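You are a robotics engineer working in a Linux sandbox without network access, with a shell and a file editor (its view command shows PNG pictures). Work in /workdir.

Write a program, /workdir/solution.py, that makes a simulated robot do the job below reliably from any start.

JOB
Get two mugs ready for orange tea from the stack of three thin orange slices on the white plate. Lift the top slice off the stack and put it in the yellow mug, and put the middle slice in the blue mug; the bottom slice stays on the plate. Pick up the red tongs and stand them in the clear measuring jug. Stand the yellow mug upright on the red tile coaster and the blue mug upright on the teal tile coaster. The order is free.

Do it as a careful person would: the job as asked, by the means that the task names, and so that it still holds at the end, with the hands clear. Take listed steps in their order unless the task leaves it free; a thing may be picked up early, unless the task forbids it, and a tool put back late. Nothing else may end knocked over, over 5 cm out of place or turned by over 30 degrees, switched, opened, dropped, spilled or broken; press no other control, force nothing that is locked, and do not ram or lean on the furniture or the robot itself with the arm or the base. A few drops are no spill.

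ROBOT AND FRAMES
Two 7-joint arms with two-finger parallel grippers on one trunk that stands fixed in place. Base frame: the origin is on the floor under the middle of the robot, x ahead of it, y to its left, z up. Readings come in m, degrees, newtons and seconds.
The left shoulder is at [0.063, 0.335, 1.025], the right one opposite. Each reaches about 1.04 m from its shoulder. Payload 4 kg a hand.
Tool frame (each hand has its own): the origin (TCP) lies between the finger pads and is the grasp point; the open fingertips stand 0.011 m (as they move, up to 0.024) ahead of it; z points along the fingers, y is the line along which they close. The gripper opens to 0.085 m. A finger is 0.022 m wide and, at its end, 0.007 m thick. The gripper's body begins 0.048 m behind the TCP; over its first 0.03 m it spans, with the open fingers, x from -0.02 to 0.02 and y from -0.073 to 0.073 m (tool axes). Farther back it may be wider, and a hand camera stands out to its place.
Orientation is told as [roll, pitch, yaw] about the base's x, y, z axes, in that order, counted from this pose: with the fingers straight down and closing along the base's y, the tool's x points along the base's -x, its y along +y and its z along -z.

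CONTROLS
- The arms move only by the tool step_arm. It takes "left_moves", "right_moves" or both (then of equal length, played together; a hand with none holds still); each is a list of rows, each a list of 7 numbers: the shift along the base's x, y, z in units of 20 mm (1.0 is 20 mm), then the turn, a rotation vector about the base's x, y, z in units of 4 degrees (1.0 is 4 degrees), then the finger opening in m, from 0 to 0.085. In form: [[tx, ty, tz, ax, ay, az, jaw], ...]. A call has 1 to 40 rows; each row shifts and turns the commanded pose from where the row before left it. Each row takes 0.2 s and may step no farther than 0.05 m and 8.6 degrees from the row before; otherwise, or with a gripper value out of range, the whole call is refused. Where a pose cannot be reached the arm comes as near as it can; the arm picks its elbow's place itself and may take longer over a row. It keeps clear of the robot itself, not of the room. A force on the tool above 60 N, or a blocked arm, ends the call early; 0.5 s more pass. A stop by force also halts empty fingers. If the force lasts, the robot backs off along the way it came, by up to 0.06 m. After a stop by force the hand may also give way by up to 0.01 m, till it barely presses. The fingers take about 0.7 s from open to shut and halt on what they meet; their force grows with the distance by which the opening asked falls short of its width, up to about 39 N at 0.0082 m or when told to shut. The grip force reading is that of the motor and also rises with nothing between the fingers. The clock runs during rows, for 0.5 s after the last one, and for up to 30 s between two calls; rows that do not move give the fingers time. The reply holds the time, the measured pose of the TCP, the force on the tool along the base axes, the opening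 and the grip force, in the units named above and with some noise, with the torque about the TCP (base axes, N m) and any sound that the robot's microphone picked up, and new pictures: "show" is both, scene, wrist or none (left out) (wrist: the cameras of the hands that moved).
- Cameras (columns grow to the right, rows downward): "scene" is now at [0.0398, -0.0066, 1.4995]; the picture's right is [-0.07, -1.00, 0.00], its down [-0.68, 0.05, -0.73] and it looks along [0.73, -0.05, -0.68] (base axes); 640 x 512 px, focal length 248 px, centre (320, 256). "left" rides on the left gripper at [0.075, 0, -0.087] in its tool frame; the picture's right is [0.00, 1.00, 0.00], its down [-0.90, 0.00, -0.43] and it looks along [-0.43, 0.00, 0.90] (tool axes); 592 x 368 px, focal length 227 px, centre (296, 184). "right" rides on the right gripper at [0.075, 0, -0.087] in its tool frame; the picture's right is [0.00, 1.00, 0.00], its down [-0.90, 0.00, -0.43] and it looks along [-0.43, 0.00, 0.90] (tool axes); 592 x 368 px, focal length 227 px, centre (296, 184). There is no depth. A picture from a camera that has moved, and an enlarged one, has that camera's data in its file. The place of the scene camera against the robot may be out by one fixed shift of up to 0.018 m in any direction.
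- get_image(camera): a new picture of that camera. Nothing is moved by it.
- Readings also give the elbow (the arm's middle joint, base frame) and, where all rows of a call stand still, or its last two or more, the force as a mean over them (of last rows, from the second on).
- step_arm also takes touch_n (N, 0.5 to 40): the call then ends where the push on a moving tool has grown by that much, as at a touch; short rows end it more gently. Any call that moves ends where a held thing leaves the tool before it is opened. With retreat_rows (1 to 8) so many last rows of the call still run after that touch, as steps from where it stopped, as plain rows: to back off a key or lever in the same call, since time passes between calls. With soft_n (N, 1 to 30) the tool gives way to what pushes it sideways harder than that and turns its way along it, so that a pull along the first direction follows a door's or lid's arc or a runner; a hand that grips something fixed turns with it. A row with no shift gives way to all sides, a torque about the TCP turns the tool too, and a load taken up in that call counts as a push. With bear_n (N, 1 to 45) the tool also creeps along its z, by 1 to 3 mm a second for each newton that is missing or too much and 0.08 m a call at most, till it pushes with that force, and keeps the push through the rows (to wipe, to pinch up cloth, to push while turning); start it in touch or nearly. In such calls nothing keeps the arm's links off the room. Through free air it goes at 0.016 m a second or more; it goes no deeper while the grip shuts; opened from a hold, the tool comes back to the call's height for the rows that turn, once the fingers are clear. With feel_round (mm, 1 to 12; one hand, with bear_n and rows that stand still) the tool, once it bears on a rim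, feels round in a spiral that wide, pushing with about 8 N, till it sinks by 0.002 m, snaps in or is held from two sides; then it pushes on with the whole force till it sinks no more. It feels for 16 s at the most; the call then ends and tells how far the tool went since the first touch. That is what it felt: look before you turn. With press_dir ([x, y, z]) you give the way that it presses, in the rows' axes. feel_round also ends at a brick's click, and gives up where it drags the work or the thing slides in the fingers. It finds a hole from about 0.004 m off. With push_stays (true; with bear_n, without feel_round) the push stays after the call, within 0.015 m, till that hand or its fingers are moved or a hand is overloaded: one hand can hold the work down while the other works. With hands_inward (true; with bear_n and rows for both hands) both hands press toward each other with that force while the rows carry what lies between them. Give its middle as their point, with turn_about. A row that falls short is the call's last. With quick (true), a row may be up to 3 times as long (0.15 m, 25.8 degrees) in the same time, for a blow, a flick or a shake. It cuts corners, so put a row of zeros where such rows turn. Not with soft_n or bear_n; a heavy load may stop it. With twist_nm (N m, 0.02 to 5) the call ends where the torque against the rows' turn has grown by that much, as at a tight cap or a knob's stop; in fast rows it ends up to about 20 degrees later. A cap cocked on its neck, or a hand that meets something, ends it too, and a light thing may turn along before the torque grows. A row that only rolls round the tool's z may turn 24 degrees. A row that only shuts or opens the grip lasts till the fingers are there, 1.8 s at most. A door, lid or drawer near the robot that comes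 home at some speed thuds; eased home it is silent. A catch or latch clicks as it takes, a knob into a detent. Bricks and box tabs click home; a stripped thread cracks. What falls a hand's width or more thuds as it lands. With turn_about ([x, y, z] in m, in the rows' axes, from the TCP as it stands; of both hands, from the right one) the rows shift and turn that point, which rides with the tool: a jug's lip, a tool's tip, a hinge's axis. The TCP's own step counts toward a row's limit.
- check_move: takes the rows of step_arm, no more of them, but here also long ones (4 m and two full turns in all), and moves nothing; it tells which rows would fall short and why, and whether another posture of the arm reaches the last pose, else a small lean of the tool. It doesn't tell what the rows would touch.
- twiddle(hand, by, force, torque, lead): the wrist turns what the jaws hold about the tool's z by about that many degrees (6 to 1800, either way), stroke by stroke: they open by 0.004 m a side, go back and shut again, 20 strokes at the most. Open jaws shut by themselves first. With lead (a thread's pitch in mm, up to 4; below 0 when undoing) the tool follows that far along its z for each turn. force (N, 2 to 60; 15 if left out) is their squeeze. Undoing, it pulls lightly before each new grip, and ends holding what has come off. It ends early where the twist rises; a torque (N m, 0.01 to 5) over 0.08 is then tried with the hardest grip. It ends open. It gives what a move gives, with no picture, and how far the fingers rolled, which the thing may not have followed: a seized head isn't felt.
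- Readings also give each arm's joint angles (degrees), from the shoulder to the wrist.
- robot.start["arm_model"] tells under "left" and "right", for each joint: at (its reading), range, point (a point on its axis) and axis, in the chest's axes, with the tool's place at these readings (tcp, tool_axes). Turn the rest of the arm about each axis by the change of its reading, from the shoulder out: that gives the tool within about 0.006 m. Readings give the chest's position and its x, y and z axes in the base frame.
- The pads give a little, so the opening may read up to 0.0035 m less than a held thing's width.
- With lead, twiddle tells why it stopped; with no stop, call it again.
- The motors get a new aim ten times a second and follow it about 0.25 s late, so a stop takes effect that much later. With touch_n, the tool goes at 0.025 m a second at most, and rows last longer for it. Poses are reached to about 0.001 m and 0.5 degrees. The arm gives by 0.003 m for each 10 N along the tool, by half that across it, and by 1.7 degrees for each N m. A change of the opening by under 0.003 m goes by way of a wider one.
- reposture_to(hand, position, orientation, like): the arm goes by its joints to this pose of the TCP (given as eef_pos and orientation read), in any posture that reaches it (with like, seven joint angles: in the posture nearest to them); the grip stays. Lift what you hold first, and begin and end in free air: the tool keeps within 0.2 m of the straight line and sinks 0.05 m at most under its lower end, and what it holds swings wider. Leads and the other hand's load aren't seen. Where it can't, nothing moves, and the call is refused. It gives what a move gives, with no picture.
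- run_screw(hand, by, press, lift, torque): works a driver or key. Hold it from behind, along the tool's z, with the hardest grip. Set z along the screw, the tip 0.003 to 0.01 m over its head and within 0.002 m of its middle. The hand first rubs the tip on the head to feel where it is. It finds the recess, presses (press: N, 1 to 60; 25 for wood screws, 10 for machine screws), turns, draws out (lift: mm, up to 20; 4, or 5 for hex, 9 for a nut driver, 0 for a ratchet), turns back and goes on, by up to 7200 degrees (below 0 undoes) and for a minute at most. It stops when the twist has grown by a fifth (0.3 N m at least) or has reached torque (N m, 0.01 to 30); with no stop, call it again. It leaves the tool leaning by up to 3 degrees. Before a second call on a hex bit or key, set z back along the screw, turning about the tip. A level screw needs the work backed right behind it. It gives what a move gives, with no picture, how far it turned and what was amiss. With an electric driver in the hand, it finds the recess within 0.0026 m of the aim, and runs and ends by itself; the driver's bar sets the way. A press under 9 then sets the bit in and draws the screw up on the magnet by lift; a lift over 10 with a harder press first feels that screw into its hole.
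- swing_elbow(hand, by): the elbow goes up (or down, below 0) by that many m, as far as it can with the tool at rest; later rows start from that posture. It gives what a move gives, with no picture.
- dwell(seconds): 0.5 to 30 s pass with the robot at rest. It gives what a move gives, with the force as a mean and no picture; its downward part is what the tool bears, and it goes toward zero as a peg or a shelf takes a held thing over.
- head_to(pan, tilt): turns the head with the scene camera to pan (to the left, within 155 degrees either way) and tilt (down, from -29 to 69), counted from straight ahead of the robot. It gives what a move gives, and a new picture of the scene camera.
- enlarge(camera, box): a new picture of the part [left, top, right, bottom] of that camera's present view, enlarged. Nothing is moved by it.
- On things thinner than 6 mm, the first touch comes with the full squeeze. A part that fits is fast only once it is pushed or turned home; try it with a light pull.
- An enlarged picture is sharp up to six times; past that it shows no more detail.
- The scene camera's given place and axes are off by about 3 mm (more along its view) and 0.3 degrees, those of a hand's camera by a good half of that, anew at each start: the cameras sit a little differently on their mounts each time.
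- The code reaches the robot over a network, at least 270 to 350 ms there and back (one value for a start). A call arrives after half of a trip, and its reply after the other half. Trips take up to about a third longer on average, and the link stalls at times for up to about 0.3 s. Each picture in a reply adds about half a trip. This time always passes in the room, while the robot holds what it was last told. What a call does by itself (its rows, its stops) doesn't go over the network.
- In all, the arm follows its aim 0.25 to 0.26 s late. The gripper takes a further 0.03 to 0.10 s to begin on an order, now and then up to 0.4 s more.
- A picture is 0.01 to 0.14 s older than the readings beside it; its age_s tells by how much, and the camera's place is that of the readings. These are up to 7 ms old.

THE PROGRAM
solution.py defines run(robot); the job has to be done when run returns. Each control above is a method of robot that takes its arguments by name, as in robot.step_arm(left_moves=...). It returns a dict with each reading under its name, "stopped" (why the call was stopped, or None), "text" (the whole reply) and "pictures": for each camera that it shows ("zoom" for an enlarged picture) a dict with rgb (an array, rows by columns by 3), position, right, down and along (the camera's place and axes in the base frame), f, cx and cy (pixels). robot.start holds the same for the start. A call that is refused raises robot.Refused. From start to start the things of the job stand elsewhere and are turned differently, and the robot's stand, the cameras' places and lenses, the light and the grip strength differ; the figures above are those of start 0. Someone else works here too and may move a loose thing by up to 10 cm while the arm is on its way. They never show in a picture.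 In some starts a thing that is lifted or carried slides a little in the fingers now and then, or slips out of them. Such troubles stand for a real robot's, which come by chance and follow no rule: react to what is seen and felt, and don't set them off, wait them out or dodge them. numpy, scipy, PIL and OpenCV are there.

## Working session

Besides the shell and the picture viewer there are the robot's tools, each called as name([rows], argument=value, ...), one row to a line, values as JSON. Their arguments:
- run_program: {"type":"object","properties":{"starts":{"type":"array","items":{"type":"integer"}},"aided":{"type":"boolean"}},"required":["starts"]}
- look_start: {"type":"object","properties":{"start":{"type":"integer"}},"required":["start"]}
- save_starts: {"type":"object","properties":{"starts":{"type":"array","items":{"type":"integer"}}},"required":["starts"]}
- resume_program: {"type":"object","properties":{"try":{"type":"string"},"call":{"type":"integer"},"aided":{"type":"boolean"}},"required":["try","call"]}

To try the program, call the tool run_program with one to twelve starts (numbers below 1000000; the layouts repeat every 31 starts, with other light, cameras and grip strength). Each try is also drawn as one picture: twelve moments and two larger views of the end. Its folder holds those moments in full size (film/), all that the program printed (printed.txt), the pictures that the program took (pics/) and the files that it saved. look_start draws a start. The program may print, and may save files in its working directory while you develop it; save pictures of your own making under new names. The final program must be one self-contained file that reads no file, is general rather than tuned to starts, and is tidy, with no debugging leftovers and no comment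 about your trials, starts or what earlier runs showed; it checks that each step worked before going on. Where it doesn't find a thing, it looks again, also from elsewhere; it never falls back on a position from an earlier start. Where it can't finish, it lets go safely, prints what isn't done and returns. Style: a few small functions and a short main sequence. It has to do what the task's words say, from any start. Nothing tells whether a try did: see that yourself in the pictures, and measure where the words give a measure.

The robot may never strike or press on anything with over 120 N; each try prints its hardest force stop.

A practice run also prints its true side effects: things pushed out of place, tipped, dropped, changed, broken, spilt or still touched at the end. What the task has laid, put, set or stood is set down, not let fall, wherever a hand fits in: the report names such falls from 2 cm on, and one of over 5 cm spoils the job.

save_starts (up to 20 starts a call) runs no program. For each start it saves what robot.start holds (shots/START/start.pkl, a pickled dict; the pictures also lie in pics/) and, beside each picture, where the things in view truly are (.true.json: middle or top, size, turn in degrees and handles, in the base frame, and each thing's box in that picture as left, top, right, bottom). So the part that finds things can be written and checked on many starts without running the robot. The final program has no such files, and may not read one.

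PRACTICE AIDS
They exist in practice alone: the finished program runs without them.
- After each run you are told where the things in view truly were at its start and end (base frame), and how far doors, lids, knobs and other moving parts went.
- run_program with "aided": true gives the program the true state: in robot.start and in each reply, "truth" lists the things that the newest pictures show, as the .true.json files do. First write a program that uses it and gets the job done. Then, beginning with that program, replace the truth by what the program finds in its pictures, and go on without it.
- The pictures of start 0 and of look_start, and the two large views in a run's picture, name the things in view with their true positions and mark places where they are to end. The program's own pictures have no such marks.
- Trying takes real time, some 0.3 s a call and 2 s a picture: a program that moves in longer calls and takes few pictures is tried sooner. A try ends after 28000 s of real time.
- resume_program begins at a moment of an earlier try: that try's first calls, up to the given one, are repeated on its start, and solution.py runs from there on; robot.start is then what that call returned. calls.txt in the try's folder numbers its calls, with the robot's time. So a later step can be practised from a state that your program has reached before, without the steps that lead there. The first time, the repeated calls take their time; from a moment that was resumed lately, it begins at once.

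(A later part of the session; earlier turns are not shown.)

```bash
cd /workdir && ls && cat mk.sh && wc -l src/* && cat src/p0_head.py
```

```text
base.py
core.py
explore1.py
explore2.py
explore3.py
lay.py
layouts.pkl
mk.sh
mont.py
pics
runs
shots
solution.py
src
start0
t1.py
t2.py
t3.py
tools_list.py
tp.py
tv.py
v
vis.py
#!/bin/sh
cat src/p0_head.py src/p1_vision.py src/p2_arm.py src/p3_job.py > core.py
if [ "$1" = dev ]; then cat core.py src/dev.py > solution.py; elif [ "$1" = final ]; then cp core.py solution.py; fi
   68 src/dev.py
  166 src/p0_head.py
  326 src/p1_vision.py
  292 src/p1_vision_old.py
  146 src/p2_arm.py
  428 src/p3_job.py
 1426 total
"""Orange tea: a slice into each mug, the mugs onto their coasters, the tongs into the jug."""
from copy import copy
from dataclasses import dataclass, replace
from itertools import product

import cv2
import numpy as np
from scipy.ndimage import map_coordinates
from scipy.optimize import minimize
from scipy.spatial.transform import Rotation

# Sizes in m. Heights of things are counted from the counter top.
COUNTER = 0.875
WORK_MIDDLE, WORK_HALF = np.array([0.73, 0.0]), np.array([0.36, 0.72])
MUG_RADIUS, MUG_HEIGHT = 0.039, 0.090
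JUG_RADIUS, JUG_HEIGHT, JUG_FLOOR = 0.0585, 0.145, 0.007
SLICE_RADIUS, SLICE_THICK = 0.030, 0.008
PLATE_RADIUS, PLATE_HEIGHT, PLATE_FLOOR = 0.110, 0.017, 0.005
TILE_HALF, TILE_HEIGHT = 0.044, 0.008
TRAY_LENGTH, TRAY_WIDTH = 0.39, 0.21
TONGS_HINGE, TONGS_TIP, TONGS_AXIS = -0.147, 0.132, 0.012
UPPER_ARM, FOREARM, HAND, OPEN = 0.4209, 0.3146, 0.3096, 0.085
AHEAD, LEFT, UP = np.eye(3)
BARRED = 100.0  # the cost of a pose that touches something or is out of reach


class Trouble(Exception):
    """A step cannot go on as planned."""


@dataclass
class Thing:
    """Something found: its place, its turn in degrees, and how well it matched."""
    at: np.ndarray
    turn: float = 0.0
    match: float = 0.0


# ---------------------------------------------------------------- geometry; all of it takes arrays of cases

def heading(degrees):
    """Level unit vectors that point at these angles."""
    angle = np.radians(degrees)
    return np.stack([np.cos(angle), np.sin(angle), np.zeros_like(angle)], -1)


def bearing(vector):
    return np.degrees(np.arctan2(vector[..., 1], vector[..., 0]))


def apart(a, b):
    """Distance seen from above."""
    return np.hypot(a[..., 0] - b[..., 0], a[..., 1] - b[..., 1])


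def ramp(value, low, high):
    return np.clip((value - low) / (high - low), 0, 1)


def unit(vector):
    return vector / (np.linalg.norm(vector, axis=-1, keepdims=True) + 1e-12)


def cases(*options):
    """Every combination of the options, as one array for each."""
    return np.array(list(product(*options)), float).T


def turned(axis, degrees):
    vector = axis * np.asarray(degrees)[..., None]
    return Rotation.from_rotvec(vector.reshape(-1, 3), degrees=True).as_matrix().reshape(vector.shape + (3,))


def turn_between(start, goal):
    """The rotation vectors, in degrees, that lead from one pose to another."""
    change = goal[..., :3, :3] @ np.swapaxes(start[..., :3, :3], -1, -2)
    return Rotation.from_matrix(change.reshape(-1, 3, 3)).as_rotvec(degrees=True).reshape(change.shape[:-1])


def aimed(azimuth, tilt):
    """The hand tilted from straight down toward the azimuth, its camera on the upper side."""
    return turned(UP, azimuth) @ turned(-LEFT, tilt) @ np.diag([1.0, -1.0, -1.0])


def pose(position, rotation):
    matrix = np.zeros(np.broadcast_shapes(np.shape(position)[:-1], rotation.shape[:-2]) + (4, 4))
    matrix[..., :3, :3], matrix[..., :3, 3], matrix[..., 3, 3] = rotation, position, 1
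    return matrix


def spot(poses):
    return poses[..., :3, 3]


def shifted(poses, offset):
    return pose(spot(poses) + offset, poses[..., :3, :3])


def raised(poses, height):
    return shifted(poses, np.multiply.outer(height, UP))


def backed(poses, distance):
    return shifted(poses, -np.asarray(distance)[..., None] * poses[..., :3, 2])


def blend(start, goal, share):
    position = spot(start) + np.asarray(share)[..., None] * (spot(goal) - spot(start))
    return pose(position, turned(turn_between(start, goal), share) @ start[..., :3, :3])


def carried(poses, points):
    """Points that are given in the axes of these poses, in the axes that the poses are given in."""
    return points[..., :3] @ np.swapaxes(poses[..., :3, :3], -1, -2) + spot(poses)[..., None, :]


# ---------------------------------------------------------------- shapes

def ring(radius, height, ball):
    """A ring of balls (x, y, z, radius) that reaches out to this radius."""
    return np.c_[heading(np.arange(0, 360, 36)) * (radius - ball) + height * UP, np.full(10, ball)]


def tongs_half_gap(along):
    """Half the gap of the open tongs at this distance from their middle toward the tips."""
    return 0.0198 + 0.11 * along


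def finger_reach(jaw):
    """How far the fingertips stand ahead of the TCP at this opening."""
    return 0.011 + 0.05715 * (np.sqrt(1 - (jaw / 2 / 0.05715 - 0.0958) ** 2) - 0.7627)


def hand_body(jaw):
    """The hand with its cameras and wrist, as balls in the tool's axes."""
    tip, half = finger_reach(jaw), jaw / 2
    pairs = [(x, half + 0.0035, tip - 0.0035, 0.0035) for x in (-0.0075, 0.0075)]
    pairs += [(0, half + 0.002, tip - 0.018, 0.009), (0, half + 0.007, tip - 0.036, 0.012),
              (0, half + 0.014, tip - 0.062, 0.017), (0, 0.036 + 0.4 * half, -0.075, 0.02), (0, 0.016, -0.068, 0.02),
              (0.078, 0.012, -0.105, 0.026), (-0.044, 0.012, -0.095, 0.021), (0.055, 0.028, -0.165, 0.028)]
    wrist = [(0, 0, z, radius) for z, radius in ((-0.105, 0.042), (-0.15, 0.044), (-0.2, 0.048), (-0.255, 0.05))]
    return np.vstack([pairs, np.multiply(pairs, (1, -1, 1, 1)), wrist])


# Things in the hand, as balls: the mug from its foot, the slice from its face, the tongs from their lower end.
MUG_WALL = np.vstack([ring(0.04, 0.084, 0.006), ring(0.04, 0.055, 0.01), ring(0.04, 0.028, 0.01), ring(0.03, 0.006, 0.006)])
MUG_BODY = np.vstack([MUG_WALL, [(0.066, 0, 0.07, 0.012), (0.066, 0, 0.045, 0.012)]])
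SLICE_BODY = ring(SLICE_RADIUS, -SLICE_THICK / 2, SLICE_THICK / 2)
TONGS_BODY = np.array([(-x, 0, 0, 0.012) for x in np.linspace(0.012, TONGS_TIP - TONGS_HINGE - 0.012, 14)])

# Things in the way, as upright boxes with round corners, counted from the thing's place and along its turn:
# middle (x, y), half sides (x, y), rounding, bottom, top.
MUG_HANDLE = (0.058, 0, 0.013, 0, 0.007, 0.02, 0.084)
BOXES = {"mug": [(0, 0, 0, 0, 0.04, 0, MUG_HEIGHT), MUG_HANDLE], "handle": [MUG_HANDLE],
         "jug": [(0, 0, 0, 0, 0.06, 0, JUG_HEIGHT), (0.015, 0, 0.074, 0, 0.014, 0, JUG_HEIGHT)],
         "coaster": [(0, 0, TILE_HALF, TILE_HALF, 0, 0, TILE_HEIGHT)],
         "plate": [(0, 0, 0, 0, PLATE_RADIUS, 0, PLATE_HEIGHT)],
         "stack": [(0, 0, 0, 0, SLICE_RADIUS, -0.03, 0)], "slice": [(0, 0, 0, 0, SLICE_RADIUS, -0.03, 0)],
         "tongs": [(-0.075, 0, 0.06, 0, 0.018, 0, 0.024), (0.06, 0, 0.07, 0.03, 0.006, 0, 0.03)],
         "spine": [(0, 0, 0.135, 0, 0.003, 0, 0.026)],
         "stood": [(0, 0, 0, 0, 0.125, JUG_HEIGHT + 0.02, 0.28)],
         "tray": [(0, TRAY_WIDTH / 2, TRAY_LENGTH / 2, TRAY_WIDTH / 2, 0, 0, 0.07),
                  (-0.08, TRAY_WIDTH / 2, 0.095, 0.08, 0, 0, 0.2), (0.1, TRAY_WIDTH / 2, 0, 0, 0.06, 0, 0.11)],
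         "counter": [(0, 0, 0.4, 2, 0, -0.9, 0)]}
```

```bash
cd /workdir && cat src/p1_vision.py
```

```text
# ---------------------------------------------------------------- pictures

class View:
    """A picture of a hand camera with its colour maps. `free` is 1 where the hand does not cover it."""

    def __init__(self, picture, jaw, shift=0.0, cast=None):
        self.eye, self.focal = np.array(picture["position"]) + shift, picture["f"]
        lens = np.array([[self.focal, 0, picture["cx"] - 0.5], [0, self.focal, picture["cy"] - 0.5], [0, 0, 1]])
        self.matrix = lens @ np.array([picture[axis] for axis in ("right", "down", "along")])
        self.log = np.log(cv2.GaussianBlur(picture["rgb"].astype(np.float32), (0, 0), 0.6) + 8)
        self.light = self.log.mean(2)
        self.free = np.ones_like(self.light)
        finger = np.array([(-0.4, 1.2), (-0.4, 0.56), (-0.02, 0.56), (-0.02, 0.06), (0.13, 0.06), (0.33, 0.3),
                           (0.62, 0.38), (1.7, 1.2)]) + (4 * jaw, 0)
        for side in (1, -1):
            cv2.fillPoly(self.free, [np.rint(finger * (side, 1) * self.focal + lens[:2, 2]).astype(np.int32)], 0.0)
        chroma = self.log[..., :2] - self.log[..., 1:]
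        self.cast = self.counter_value(chroma) if cast is None else cast
        a, b = np.moveaxis(chroma - self.cast, 2, 0)
        warm, orange = ramp(b - a, 0.12, 0.3) * ramp(b, 0.1, 0.25), ramp(a - 0.16 * b, 0.03, 0.11)
        self.colour = {"red": ramp(a - b, 0.12, 0.35), "teal": ramp(b - a, 0.12, 0.3) * ramp(-a, 0.2, 0.35),
                       "blue": ramp(-a - b, 0.4, 0.65) * ramp(a - b, -0.2, -0.1),
                       "yellow": warm * (1 - orange), "orange": warm * orange, "warm": warm}

    def counter_value(self, image):
        """The image's usual value on the bare counter; colours are taken against the counter's hue."""
        patch = (0, WORK_MIDDLE, WORK_HALF - (0.1, 0.3), 0.01)
        brown = self.overhead(self.log[..., 0] - self.log[..., 2], *patch) > 0.15
        return np.median(self.overhead(image, *patch)[brown], 0)

    def pixels(self, points):
        ray = (points - self.eye) @ self.matrix.T
        return ray[..., :2] / np.maximum(ray[..., 2:], 1e-3)

    def sample(self, image, points):
        """The image's values where these points of the room appear, 0 outside of it."""
        u, v = np.moveaxis(self.pixels(points), -1, 0)
        return map_coordinates(image, [v, u], order=1)

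    def overhead(self, image, height, middle, half, step, border=cv2.BORDER_CONSTANT):
        """The image laid onto a level plane: rows run along x, columns along y."""
        corner = np.append(middle[:2] - half, COUNTER + height)
        warp = self.matrix @ np.column_stack([(0, step, 0), (step, 0, 0), corner - self.eye])
        rows, columns = np.rint(2 * np.broadcast_to(half, 2) / step).astype(int) + 1
        return cv2.warpPerspective(image, warp, (columns, rows), borderMode=border,
                                   flags=cv2.INTER_LINEAR | cv2.WARP_INVERSE_MAP)

    def without(self, *bodies):
        """This view with what these bodies hide left out. A body is a pose and its balls."""
        view = copy(self)
        view.free = self.free.copy()
        for frame, balls in bodies:
            points = carried(frame, balls)[:, None] + 1.4 * balls[:, 3, None, None] * np.vstack([np.eye(3), -np.eye(3)])
            outline = self.pixels(points.reshape(-1, 3)).clip(-2000, 2000)
            cv2.fillConvexPoly(view.free, cv2.convexHull(np.rint(outline).astype(np.int32)), 0.0)
        return view

    def beside_mugs(self, feet):
        return self.without(*[(pose(foot, np.eye(3)), MUG_WALL) for foot in feet])

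    def tint(self, colour):
        return self.colour[colour] * self.free

    def along_edges(self, lines):
        """How well each straight row of points runs along an edge of the picture, from -1 (across) to 1."""
        cosine, sine = edge_angles(self.log, 1, self.free, 0.04)
        du, dv = np.moveaxis(self.pixels(lines[..., -1:, :]) - self.pixels(lines[..., :1, :]), -1, 0)
        twice = 2 * np.arctan2(du, dv)
        return -(self.sample(cosine, lines) * np.cos(twice) + self.sample(sine, lines) * np.sin(twice)).mean(-1)


def edge_angles(image, gain, free, faint):
    """Cosine and sine of twice the angle across the image's edges, from down to right; small where they are faint."""
    down, right = (cv2.Sobel(image, -1, *order, scale=gain / 8) for order in ((0, 1), (1, 0)))
    dd, rr, dr = (cv2.transform(square, np.ones((1, 3))) for square in (down * down, right * right, down * right))
    scale = free / (dd + rr + faint ** 2)
    return (dd - rr) * scale, 2 * dr * scale


@dataclass
class Search:
    """A grid of places on the counter; its methods rate all of them at once."""
    middle: np.ndarray
    half: np.ndarray
    step: float
    reach: float = 0.075  # how far round a place its rating looks

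    def __post_init__(self):
        self.pad = int(self.reach / self.step)

    def flat(self, view, image, height, border=cv2.BORDER_CONSTANT):
        return view.overhead(image, height, self.middle, self.half + self.pad * self.step, self.step, border)

    def cells(self, reach):
        n = int(reach / self.step) + 1
        return np.mgrid[-n:n + 1, -n:n + 1] * self.step

    def within(self, distance, limit):
        return ramp(limit - distance, -self.step, self.step)

    def band(self, inner, outer):
        """A ring-shaped weight that sums to 1."""
        radius = np.hypot(*self.cells(outer))
        weight = self.within(radius, outer) - self.within(radius, inner)
        return weight / weight.sum()

    def correlate(self, image, kernel):
        full = cv2.filter2D(image, cv2.CV_32F, kernel, borderType=cv2.BORDER_CONSTANT)
        return full[self.pad:-self.pad, self.pad:-self.pad]

    def share(self, view, colour, height, inner, outer):
        """How much of a ring at this height has the colour."""
        return self.correlate(self.flat(view, view.tint(colour), height), self.band(inner, outer))

    def circle(self, view, height, inner, outer, faint):
        """How much of a ring at this height lies on edges that run along it."""
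        pixel = np.linalg.norm(view.eye - np.append(self.middle[:2], COUNTER + height)) / view.focal
        flat = self.flat(view, cv2.GaussianBlur(view.log, (0, 0), 0.4 * self.step / pixel), height, cv2.BORDER_REPLICATE)
        cosine, sine = edge_angles(flat, max(pixel / self.step, 1), self.flat(view, view.free, height), faint)
        weight, (x, y) = self.band(inner, outer), self.cells(outer)
        twice = 2 * np.arctan2(y, x)
        return (self.correlate(cosine, weight * np.cos(twice)) + self.correlate(sine, weight * np.sin(twice))).clip(0)

    def off(self, places, distance):
        """True at the places that are at least this far from all the given ones."""
        x, y = (m + np.arange(np.rint(2 * h / self.step) + 1) * self.step - h
                for m, h in zip(self.middle, np.broadcast_to(self.half, 2)))
        free = np.ones((len(x), len(y)), bool)
        for place in places:
            free &= np.hypot(x[:, None] - place[0], y - place[1]) >= distance
        return free

    def best(self, rating, turn=0.0):
        cell = np.unravel_index(np.argmax(rating), rating.shape)
        place = self.middle[:2] - self.half + np.array(cell) * self.step
        return Thing(np.append(place, COUNTER), turn, float(rating[cell]))

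    def best_turned(self, image, kernel, turns):
        """The best place and turn for a kernel that is given as a function of the turn."""
        return max((self.best(self.correlate(image, kernel(turn)), turn) for turn in turns), key=lambda t: t.match)

    def turned(self, reach, turn):
        """The cells of a kernel in the axes of a turned thing."""
        (x, y), (c, s, _) = self.cells(reach), heading(turn)
        return c * x + s * y, c * y - s * x


def search_area(near, within, step):
    return Search(WORK_MIDDLE, WORK_HALF, step) if near is None else Search(near, within, step)


def locate(rate, near, within):
    """The best place for a rating, anywhere or near a point: first coarsely, then finely."""
    coarse = search_area(near, within, 0.0025 if near is None else 0.002)
    fine = Search(coarse.best(rate(coarse)).at, 0.004, 0.0005)
    return fine.best(rate(fine))


def camera_shift(views, tools):
    """How far a hand camera sits from its given place (tool axes), told by the lit sides of the open pads."""
    y0, y1, z0, z1 = 0.0435, 0.0495, -0.0259, 0.0086
    edges = [(y, z, dy, 0) for y, dy in ((y0, 1), (y1, -1)) for z in np.linspace(z0, z1, 12)[1:-1]]
    edges += [(y, z, 0, dz) for z, dz in ((z0, 1), (z1, -1)) for y in np.linspace(y0, y1, 7)[1:-1]]
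    points = np.array([(0.011, side * y, z) for y, z, _, _ in edges for side in (1, -1)])
    inward = np.array([(0, side * dy, dz) for _, _, dy, dz in edges for side in (1, -1)]) * 0.0008
    shift = np.zeros(3)
    for step, count in ((0.001, 7), (0.00025, 5)):
        shifts = shift + step * np.array(list(product(range(-count, count + 1), repeat=3)))
        contrast = 0
        for view, tool in zip(views, tools):
            inside, outside = (view.sample(view.light, (points + s - shifts[:, None]) @ tool[:3, :3].T + tool[:3, 3])
                               for s in (inward, -inward))
            contrast += np.tanh(2 * (inside - outside)).mean(1)
        shift = shifts[np.argmax(contrast)]
    return shift


# ---------------------------------------------------------------- finding the things

def find_mug(views, colour, near=None, within=0.14, foot=0.0):
    """An upright mug: a round rim above a wall of its colour. Its turn is the handle's direction."""
    def rate(search):
        def in_view(view):
            rim = search.circle(view, foot + MUG_HEIGHT, 0.0362, 0.0402, 0.12)
            wall = np.max([search.share(view, colour, foot + h, 0.036, 0.040) for h in (0.05, 0.089)], 0)
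            inside = search.share(view, colour, foot + MUG_HEIGHT, 0.026, 0.033)
            return rim * ramp(wall - 0.7 * inside, 0.02, 0.25)
        return np.max([in_view(view) for view in views], 0)

    mug = locate(rate, near, within)
    mug.at = mug.at + foot * UP
    turns = np.arange(-180, 180, 4.0)
    handle = np.array([(0.050, 0.078), (0.060, 0.078), (0.069, 0.073), (0.073, 0.064),
                       (0.073, 0.052), (0.070, 0.040), (0.062, 0.032), (0.052, 0.028)])
    points = mug.at + heading(turns)[:, None] * handle[:, :1] + handle[:, 1:] * UP
    votes = sum(view.sample((view.colour[colour] - 0.12) * view.beside_mugs([mug.at]).free, points).sum(1) for view in views)
    mug.turn = turns[np.argmax(votes + np.roll(votes, 1) + np.roll(votes, -1))]
    return mug


def find_coaster(views, colour, mug_feet, near=None, within=0.14):
    """A square of this colour round a white ring. What the mugs hide counts neither for nor against it."""
    views = [view.beside_mugs(mug_feet) for view in views]

    def fit(search, turns):
        seen = np.max([search.flat(view, view.free, TILE_HEIGHT) for view in views], 0)
        tinted = np.max([search.flat(view, view.tint(colour), TILE_HEIGHT) for view in views], 0)

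        def tile(turn):
            x, y = search.turned(1.42 * TILE_HALF, turn)
            weight = search.within(np.maximum(abs(x), abs(y)), TILE_HALF) - search.within(np.hypot(x, y), 0.027)
            return weight / weight.sum()
        return search.best_turned(2 * tinted - seen, tile, turns)

    rough = fit(search_area(near, within, 0.003), np.arange(0, 90, 7.5))
    return fit(Search(rough.at, 0.006, 0.001), rough.turn + np.arange(-6, 7, 2))


def find_jug(views, taken, near=None, within=0.14):
    """The clear jug: its faint rim above the ring of its base. Its turn is the handle's direction."""
    def rate(search):
        both = sum(search.circle(view, JUG_HEIGHT, JUG_RADIUS - 0.002, JUG_RADIUS + 0.002, 0.04)
                   * search.circle(view, 0.004, 0.039, 0.049, 0.04) for view in views)
        return np.sqrt(both) * search.off(taken, 0.08)

    jug = locate(rate, near, within)
    handle = [((0.064, 0.010, 0.126), (0.086, 0.010, 0.126), 2), ((0.091, 0.008, 0.115), (0.089, 0.008, 0.03), 1)]
    spout = [((-0.052, 0.028, 0.145), (-0.069, 0.007, 0.145), 1), ((-0.058, 0.004, 0.145), (-0.055, 0.02, 0.145), -0.5)]
    turns = np.arange(-180, 180, 3.0)
    frames = pose(jug.at, turned(UP, turns))
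    lines = np.array([carried(frames, np.linspace(start, end, 12) * (1, side, 1))
                      for start, end, _ in handle + spout for side in (1, -1)])
    votes = np.repeat([weight for *_, weight in handle + spout], 2) @ sum(view.along_edges(lines) for view in views)
    jug.turn = turns[np.argmax(votes + np.roll(votes, 1) + np.roll(votes, -1))]
    return jug


def find_tongs(views, near=None, within=0.2):
    """The tongs lying open: two thin red arms that meet. Their turn points from the hinge to the tips."""
    along = np.r_[np.arange(-0.112, 0.033, 0.004), np.arange(0.038, 0.078, 0.008), np.arange(0.08, 0.13, 0.004)]
    red = np.where((along < 0.034) | (along > 0.079), 1.0, -0.5)
    marks = [(s, side * (tongs_half_gap(s) + out), weight * share) for s, weight in zip(along, red)
             for side in (1, -1) for out, share in ((0, 1), (0.017, -0.8 * (weight > 0)))]
    marks += [(s, 0, 2.0) for s in (-0.14, -0.133, -0.126)] + [(s, 0, -1.5) for s in np.arange(0.03, 0.13, 0.008)]
    marks = np.array(marks)
    weights, height = marks[:, 2] / marks[:, 2].clip(0).sum(), TONGS_AXIS
    search = search_area(near, within, 0.004)
    soft = [cv2.GaussianBlur(view.tint("red"), (0, 0), 1.0) for view in views]

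    def outline(turn):
        return marks[:, :1] * heading(turn) + marks[:, 1:2] * heading(turn + 90)

    def kernel(turn):
        cells = np.zeros((81, 81), np.float32)
        np.add.at(cells, tuple((40 + np.rint(outline(turn)[:, :2] / search.step).astype(int)).T), weights)
        return cells

    def misfit(change):
        points = rough.at + (change[0], change[1], height) + outline(rough.turn + 500 * change[2])
        return -np.max([view.sample(image, points) for view, image in zip(views, soft)], 0) @ weights

    redness = np.max([search.flat(view, image, height) for view, image in zip(views, soft)], 0)
    rough = search.best_turned(cv2.GaussianBlur(redness, (0, 0), 0.7), kernel, np.arange(-180, 180, 3.0))
    fit = minimize(misfit, np.zeros(3), method="Nelder-Mead",
                   options={"initial_simplex": 0.003 * np.eye(4, 3), "xatol": 1e-4, "fatol": 1e-3})
    return Thing(rough.at + (fit.x[0], fit.x[1], 0), rough.turn + 500 * fit.x[2], -fit.fun)


def find_slice(views, top, taken=(), near=None, within=0.14):
    """An orange disc at about this height, away from the taken places. Its place is the middle of its face."""
    def rate(search):
        def in_view(view):
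            face = search.share(view, "orange", top, -1, 0.027) - search.share(view, "warm", top, 0.034, 0.04) / 2
            edge = search.circle(view, top, SLICE_RADIUS - 0.0012, SLICE_RADIUS + 0.0008, 0.15)
            return ramp(face, 0.1, 0.7) * edge
        return np.max([in_view(view) for view in views], 0) * search.off(taken, 0.045)

    disc = locate(rate, near, within)
    return Thing(disc.at + top * UP, 0.0, disc.match)


def find_plate(views, near=None, within=0.14):
    search = replace(search_area(near, within, 0.003), reach=PLATE_RADIUS + 0.01)
    return search.best(np.max([search.circle(view, PLATE_HEIGHT, PLATE_RADIUS - 0.003, PLATE_RADIUS + 0.001, 0.2)
                               for view in views], 0))


def find_tray(views, near=None):
    """The tray of bottles, by its dark right wall on the lighter counter. Its place is the middle of that wall."""
    search = Search(WORK_MIDDLE + (0, 0.3), np.array([0.1, 0.4]), 0.004, TRAY_LENGTH / 2 + 0.04)
    dark = [ramp(view.counter_value(view.light) - view.light, 0.45, 0.9) for view in views]
    darkness = sum(search.flat(view, (2 * image - 1) * view.free, 0) for view, image in zip(views, dark)).clip(-1, 1)
    x, y = search.cells(TRAY_LENGTH / 2 + 0.03)
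    wall = (abs(x) < TRAY_LENGTH / 2) & (y >= 0) & (y < 0.04)
    beside = (y > -0.03) & (y < 0.04) & ~wall
    return search.best(search.correlate(darkness, (wall / wall.sum() - beside / beside.sum()) / 2))


def find_stood_tongs(views, jug):
    """The tongs standing in the jug on either end: two red arms that rise from its floor and lean on its rim."""
    along = np.r_[np.arange(-0.13, 0.033, 0.008), np.arange(0.085, 0.13, 0.008)]
    arms = np.array([(s, side * tongs_half_gap(s), 0) for s in along for side in (1, -1)])
    soft = [cv2.GaussianBlur(view.tint("red"), (0, 0), 1.5) for view in views]

    def redness(end, x, y, toward, lean, spin):
        frames = pose(jug.at + np.stack([x, y, JUG_FLOOR + 0 * x], -1),
                      turned(heading(toward + 90), lean) @ turned(UP, spin) @ turned(LEFT, 90 * end))
        points = carried(frames, arms - (TONGS_TIP if end > 0 else TONGS_HINGE) * AHEAD)
        seen = sum(view.sample(view.free, points) for view in views)
        return (sum(view.sample(image, points) for view, image in zip(views, soft)) / np.maximum(seen, 1)).mean(-1)

    feet = np.arange(-0.036, 0.04, 0.012)
    ways = cases(feet, feet, range(0, 360, 10), range(12, 36, 4), range(0, 180, 30))
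    ways = ways[:, apart(ways[:2].T + np.tan(np.radians(ways[3, :, None])) * 0.138 * heading(ways[2])[:, :2], 0 * UP) < 0.06]
    return replace(jug, match=max(redness(end, *ways).max() for end in (1, -1)))


def slice_in_mug(view, mug):
    """How orange the mug's bottom looks through its mouth, from 0 to 1; None where the view does not reach it."""
    x, y = cases(np.arange(-0.02, 0.021, 0.004), np.arange(-0.02, 0.021, 0.004))
    points = (mug.at + np.c_[x, y, np.full_like(x, 0.018)])[np.hypot(x, y) < 0.022]
    mouth = points + (view.eye - points) * (MUG_HEIGHT - 0.018) / (view.eye - points)[:, 2:]
    seen = (apart(mouth, mug.at) < 0.033) & (view.sample(view.free, points) > 0.9)
    return view.sample(view.colour["warm"], points[seen]).mean() if seen.sum() >= 15 else None
```

```bash
cd /workdir && cat src/p2_arm.py
```

```text
# ---------------------------------------------------------------- the arms

def boxes_of(things):
    """All that is in the way, as rows of x, y, cosine, sine, half x, half y, rounding, bottom, top."""
    rows = []
    for name, thing in {**things, "counter": Thing(np.append(WORK_MIDDLE, COUNTER))}.items():
        ahead, left = heading(thing.turn), heading(thing.turn + 90)
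        for x, y, *sides, bottom, top in BOXES[name.split()[-1]]:
            middle = thing.at + x * ahead + y * left
            rows.append((*middle[:2], *ahead[:2], *sides, middle[2] + bottom, middle[2] + top))
    return np.array(rows, np.float32)


def margins(centres, radii, boxes):
    """The room between some balls and each box: below 0 they touch, from 1 on there is plenty."""
    x, y, cosine, sine, half_x, half_y, rounding, bottom, top = boxes.T
    centres = centres.astype(np.float32)
    dx, dy, z = centres[..., :1] - x, centres[..., 1:2] - y, centres[..., 2:]
    beside = np.hypot((abs(cosine * dx + sine * dy) - half_x).clip(0), (abs(cosine * dy - sine * dx) - half_y).clip(0))
    gap = np.hypot((beside - rounding).clip(0), np.maximum(z - top, bottom - z).clip(0)) - radii[..., None]
    return (gap.min(-2) - 0.001) / 0.03


def cost_of(margin):
    """Grows as margins get small, and passes BARRED where one of them is used up."""
    return ((1 - margin.clip(max=1)) ** 2).sum(-1) + BARRED * (margin < 0).any(-1)


class Arm:
    """One arm with its hand camera. `aim` is the commanded pose, `load` what the hand holds (balls, tool axes)."""

    def __init__(self, robot, side):
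        self.robot, self.side, self.reading = robot, side, robot.start
        self.sign = 1 if side == "left" else -1
        self.shoulder = np.array([0.063, 0.335 * self.sign, 1.025])
        self.rest = pose((0.35, 0.6 * self.sign, 1.25), aimed(40 * self.sign, 20))
        self.aim, self.jaw, self.load = self.measured(), OPEN, np.zeros((0, 4))
        self.cast = self.camera = None

    def read(self, name):
        return self.reading[f"{self.side}_{name}"]

    def measured(self):
        turn = Rotation.from_euler("xyz", self.read("orientation"), degrees=True).as_matrix()
        return pose(self.read("eef_pos"), turn @ np.diag([-1.0, 1.0, -1.0]))

    def limits(self, poses):
        """Margins to the limits of reach and wrist, and balls along the arm with its elbow up."""
        fingers = poses[..., :3, 2]
        wrist = spot(poses) - HAND * fingers
        reach = np.linalg.norm(wrist - self.shoulder, axis=-1, keepdims=True)
        outward = unit(wrist - self.shoulder)
        hinge = unit(np.cross(UP, outward))
        along = ((UPPER_ARM ** 2 - FOREARM ** 2 + reach ** 2) / (2 * reach)).clip(max=UPPER_ARM)
        elbow = self.shoulder + along * outward + np.sqrt(UPPER_ARM ** 2 - along ** 2) * np.cross(outward, hinge)
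        forearm = unit(wrist - elbow)
        bend_axis = unit(np.cross(forearm, fingers))

        def angle(start, end, axis):
            return np.degrees(np.arctan2((np.cross(start, end) * axis).sum(-1), (start * end).sum(-1)))
        bend, roll = angle(forearm, fingers, bend_axis), angle(bend_axis, -poses[..., :3, 1], fingers)
        twist = (angle(hinge, bend_axis, forearm) + roll + 180) % 360 - 180
        twist = np.maximum(abs(twist), abs(roll) * (bend > 35))
        room = [(0.718 - reach[..., 0]) / 0.04, (apart(wrist, self.shoulder) - 0.1) / 0.08,
                (reach[..., 0] - 0.3) / 0.05, (113 - bend) / 15, (150 - twist) / 70]
        links = [wrist, (2 * wrist + elbow) / 3, (wrist + 2 * elbow) / 3, elbow, (2 * elbow + self.shoulder) / 3]
        return np.stack(room, -1), np.stack(links, -2)

    def cost(self, poses, balls, boxes):
        """How awkward each pose is for the arm and for these balls, which ride with the tool."""
        room, links = self.limits(poses)
        clear = np.minimum(margins(carried(poses, balls), balls[..., 3], boxes), margins(links, np.full(5, 0.06), boxes))
        return cost_of(np.concatenate([room, clear], -1))

    def send(self, poses, jaws, **options):
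        """Steps through the poses, one a row. Tells whether the arm was stopped."""
        for first in range(0, len(poses), 40):
            track = np.concatenate([self.aim[None], poses[first:first + 40]])
            rows = np.c_[np.diff(spot(track), axis=0) / 0.02, turn_between(track[:-1], track[1:]) / 4, jaws[first:first + 40]]
            self.reading = self.robot.step_arm(**{f"{self.side}_moves": rows.tolist()}, **options)
            self.aim, self.jaw = track[-1], rows[-1, -1]
            if self.reading["stopped"] or "out of reach" in self.reading["text"]:
                self.aim = self.measured()
                return True
        return False

    def track(self, goals, step):
        """Poses from the aim through the goals, at most this far and 7 degrees apart."""
        parts = []
        for start, goal in zip([self.aim, *goals], goals):
            length = max(np.linalg.norm(spot(goal) - spot(start)) / step, np.linalg.norm(turn_between(start, goal)) / 7)
            parts.append(blend(start, goal, np.linspace(0, 1, int(np.ceil(length - 0.01)) + 1)[1:]))
        return np.concatenate(parts + [goals[-1][None]])

    def move(self, *goals, step=0.015):
        poses = self.track(goals, step)
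        if self.send(poses, np.full(len(poses), self.jaw)):
            raise Trouble(f"the {self.side} arm was stopped or fell short")

    def feel(self, goal, force, step=0.003):
        """Goes slowly toward the goal, allowing for how far the arm stands off its aim. Tells whether it touched."""
        poses = self.track([shifted(goal, spot(self.aim) - spot(self.measured()))], step)
        return self.send(poses, np.full(len(poses), self.jaw), touch_n=force)

    def grip(self, jaw):
        """Sets the opening and tells the width reached."""
        self.send(np.stack([self.aim] * 2), np.full(2, jaw))
        return self.read("width")

    def holds(self):
        return len(self.load) > 0 and self.read("width") > self.jaw + 0.001

    def route(self, goal, boxes):
        """The cheapest way to the goal, round or over things. A load is kept low, and over the counter."""
        start, laden = self.aim, len(self.load) > 0
        level, pull = cases(np.arange(0.95, 1.36, 0.05), (0.0, 0.06, 0.14))
        over = [raised(pulled, (level - spot(pulled)[:, 2]).clip(0))
                for pulled in (backed(end, pull * (spot(end)[2] < level)) for end in (start, goal))]
        share, *aside = cases((0.0, 0.3), *[(-0.18, -0.11, -0.05, 0, 0.05, 0.11, 0.18)] * 2)
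        across = heading(bearing(spot(goal) - spot(start)) + 90)
        round_ = [shifted(blend(start, goal, s), a[:, None] * across) for s, a in zip((share, 1 - share), aside)]
        ways = np.stack(np.broadcast_arrays(start, *map(np.concatenate, zip(over, round_)), goal), 1)
        poses = blend(ways[:, :-1, None], ways[:, 1:, None], np.linspace(0, 1, 11)[1:]).reshape(len(ways), -1, 4, 4)
        lengths = np.linalg.norm(np.diff(spot(ways), axis=1), axis=-1)
        strain = self.cost(poses, np.vstack([hand_body(self.jaw), self.load]), boxes)
        cost = (strain * np.repeat(lengths + 0.02, 10, 1)).sum(1) + lengths.sum(1)
        if laden:
            cost += 5 * spot(poses)[..., 2].max(1) + 30 * (abs(spot(poses)[..., 0] - WORK_MIDDLE[0]).max(1) - 0.28).clip(0)
        best = np.argmin(cost)
        if goal is not self.rest and (strain[best, 5:] >= BARRED).any():
            raise Trouble(f"the {self.side} arm finds no free way")
        return ways[best, 1:]

    def travel(self, goal, boxes):
        self.move(*self.route(goal, boxes), step=0.022 if len(self.load) else 0.04)

    def look(self):
        """A view of the hand camera. The first one also measures the camera's place and colour cast."""
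        self.reading = self.robot.get_image(camera=self.side)
        picture, tool = self.reading["pictures"][self.side], self.measured()
        if self.camera is None:
            first = View(picture, self.jaw)
            self.cast, self.camera = first.cast, camera_shift([first], [tool])
        return View(picture, self.jaw, tool[:3, :3] @ self.camera, self.cast)
```

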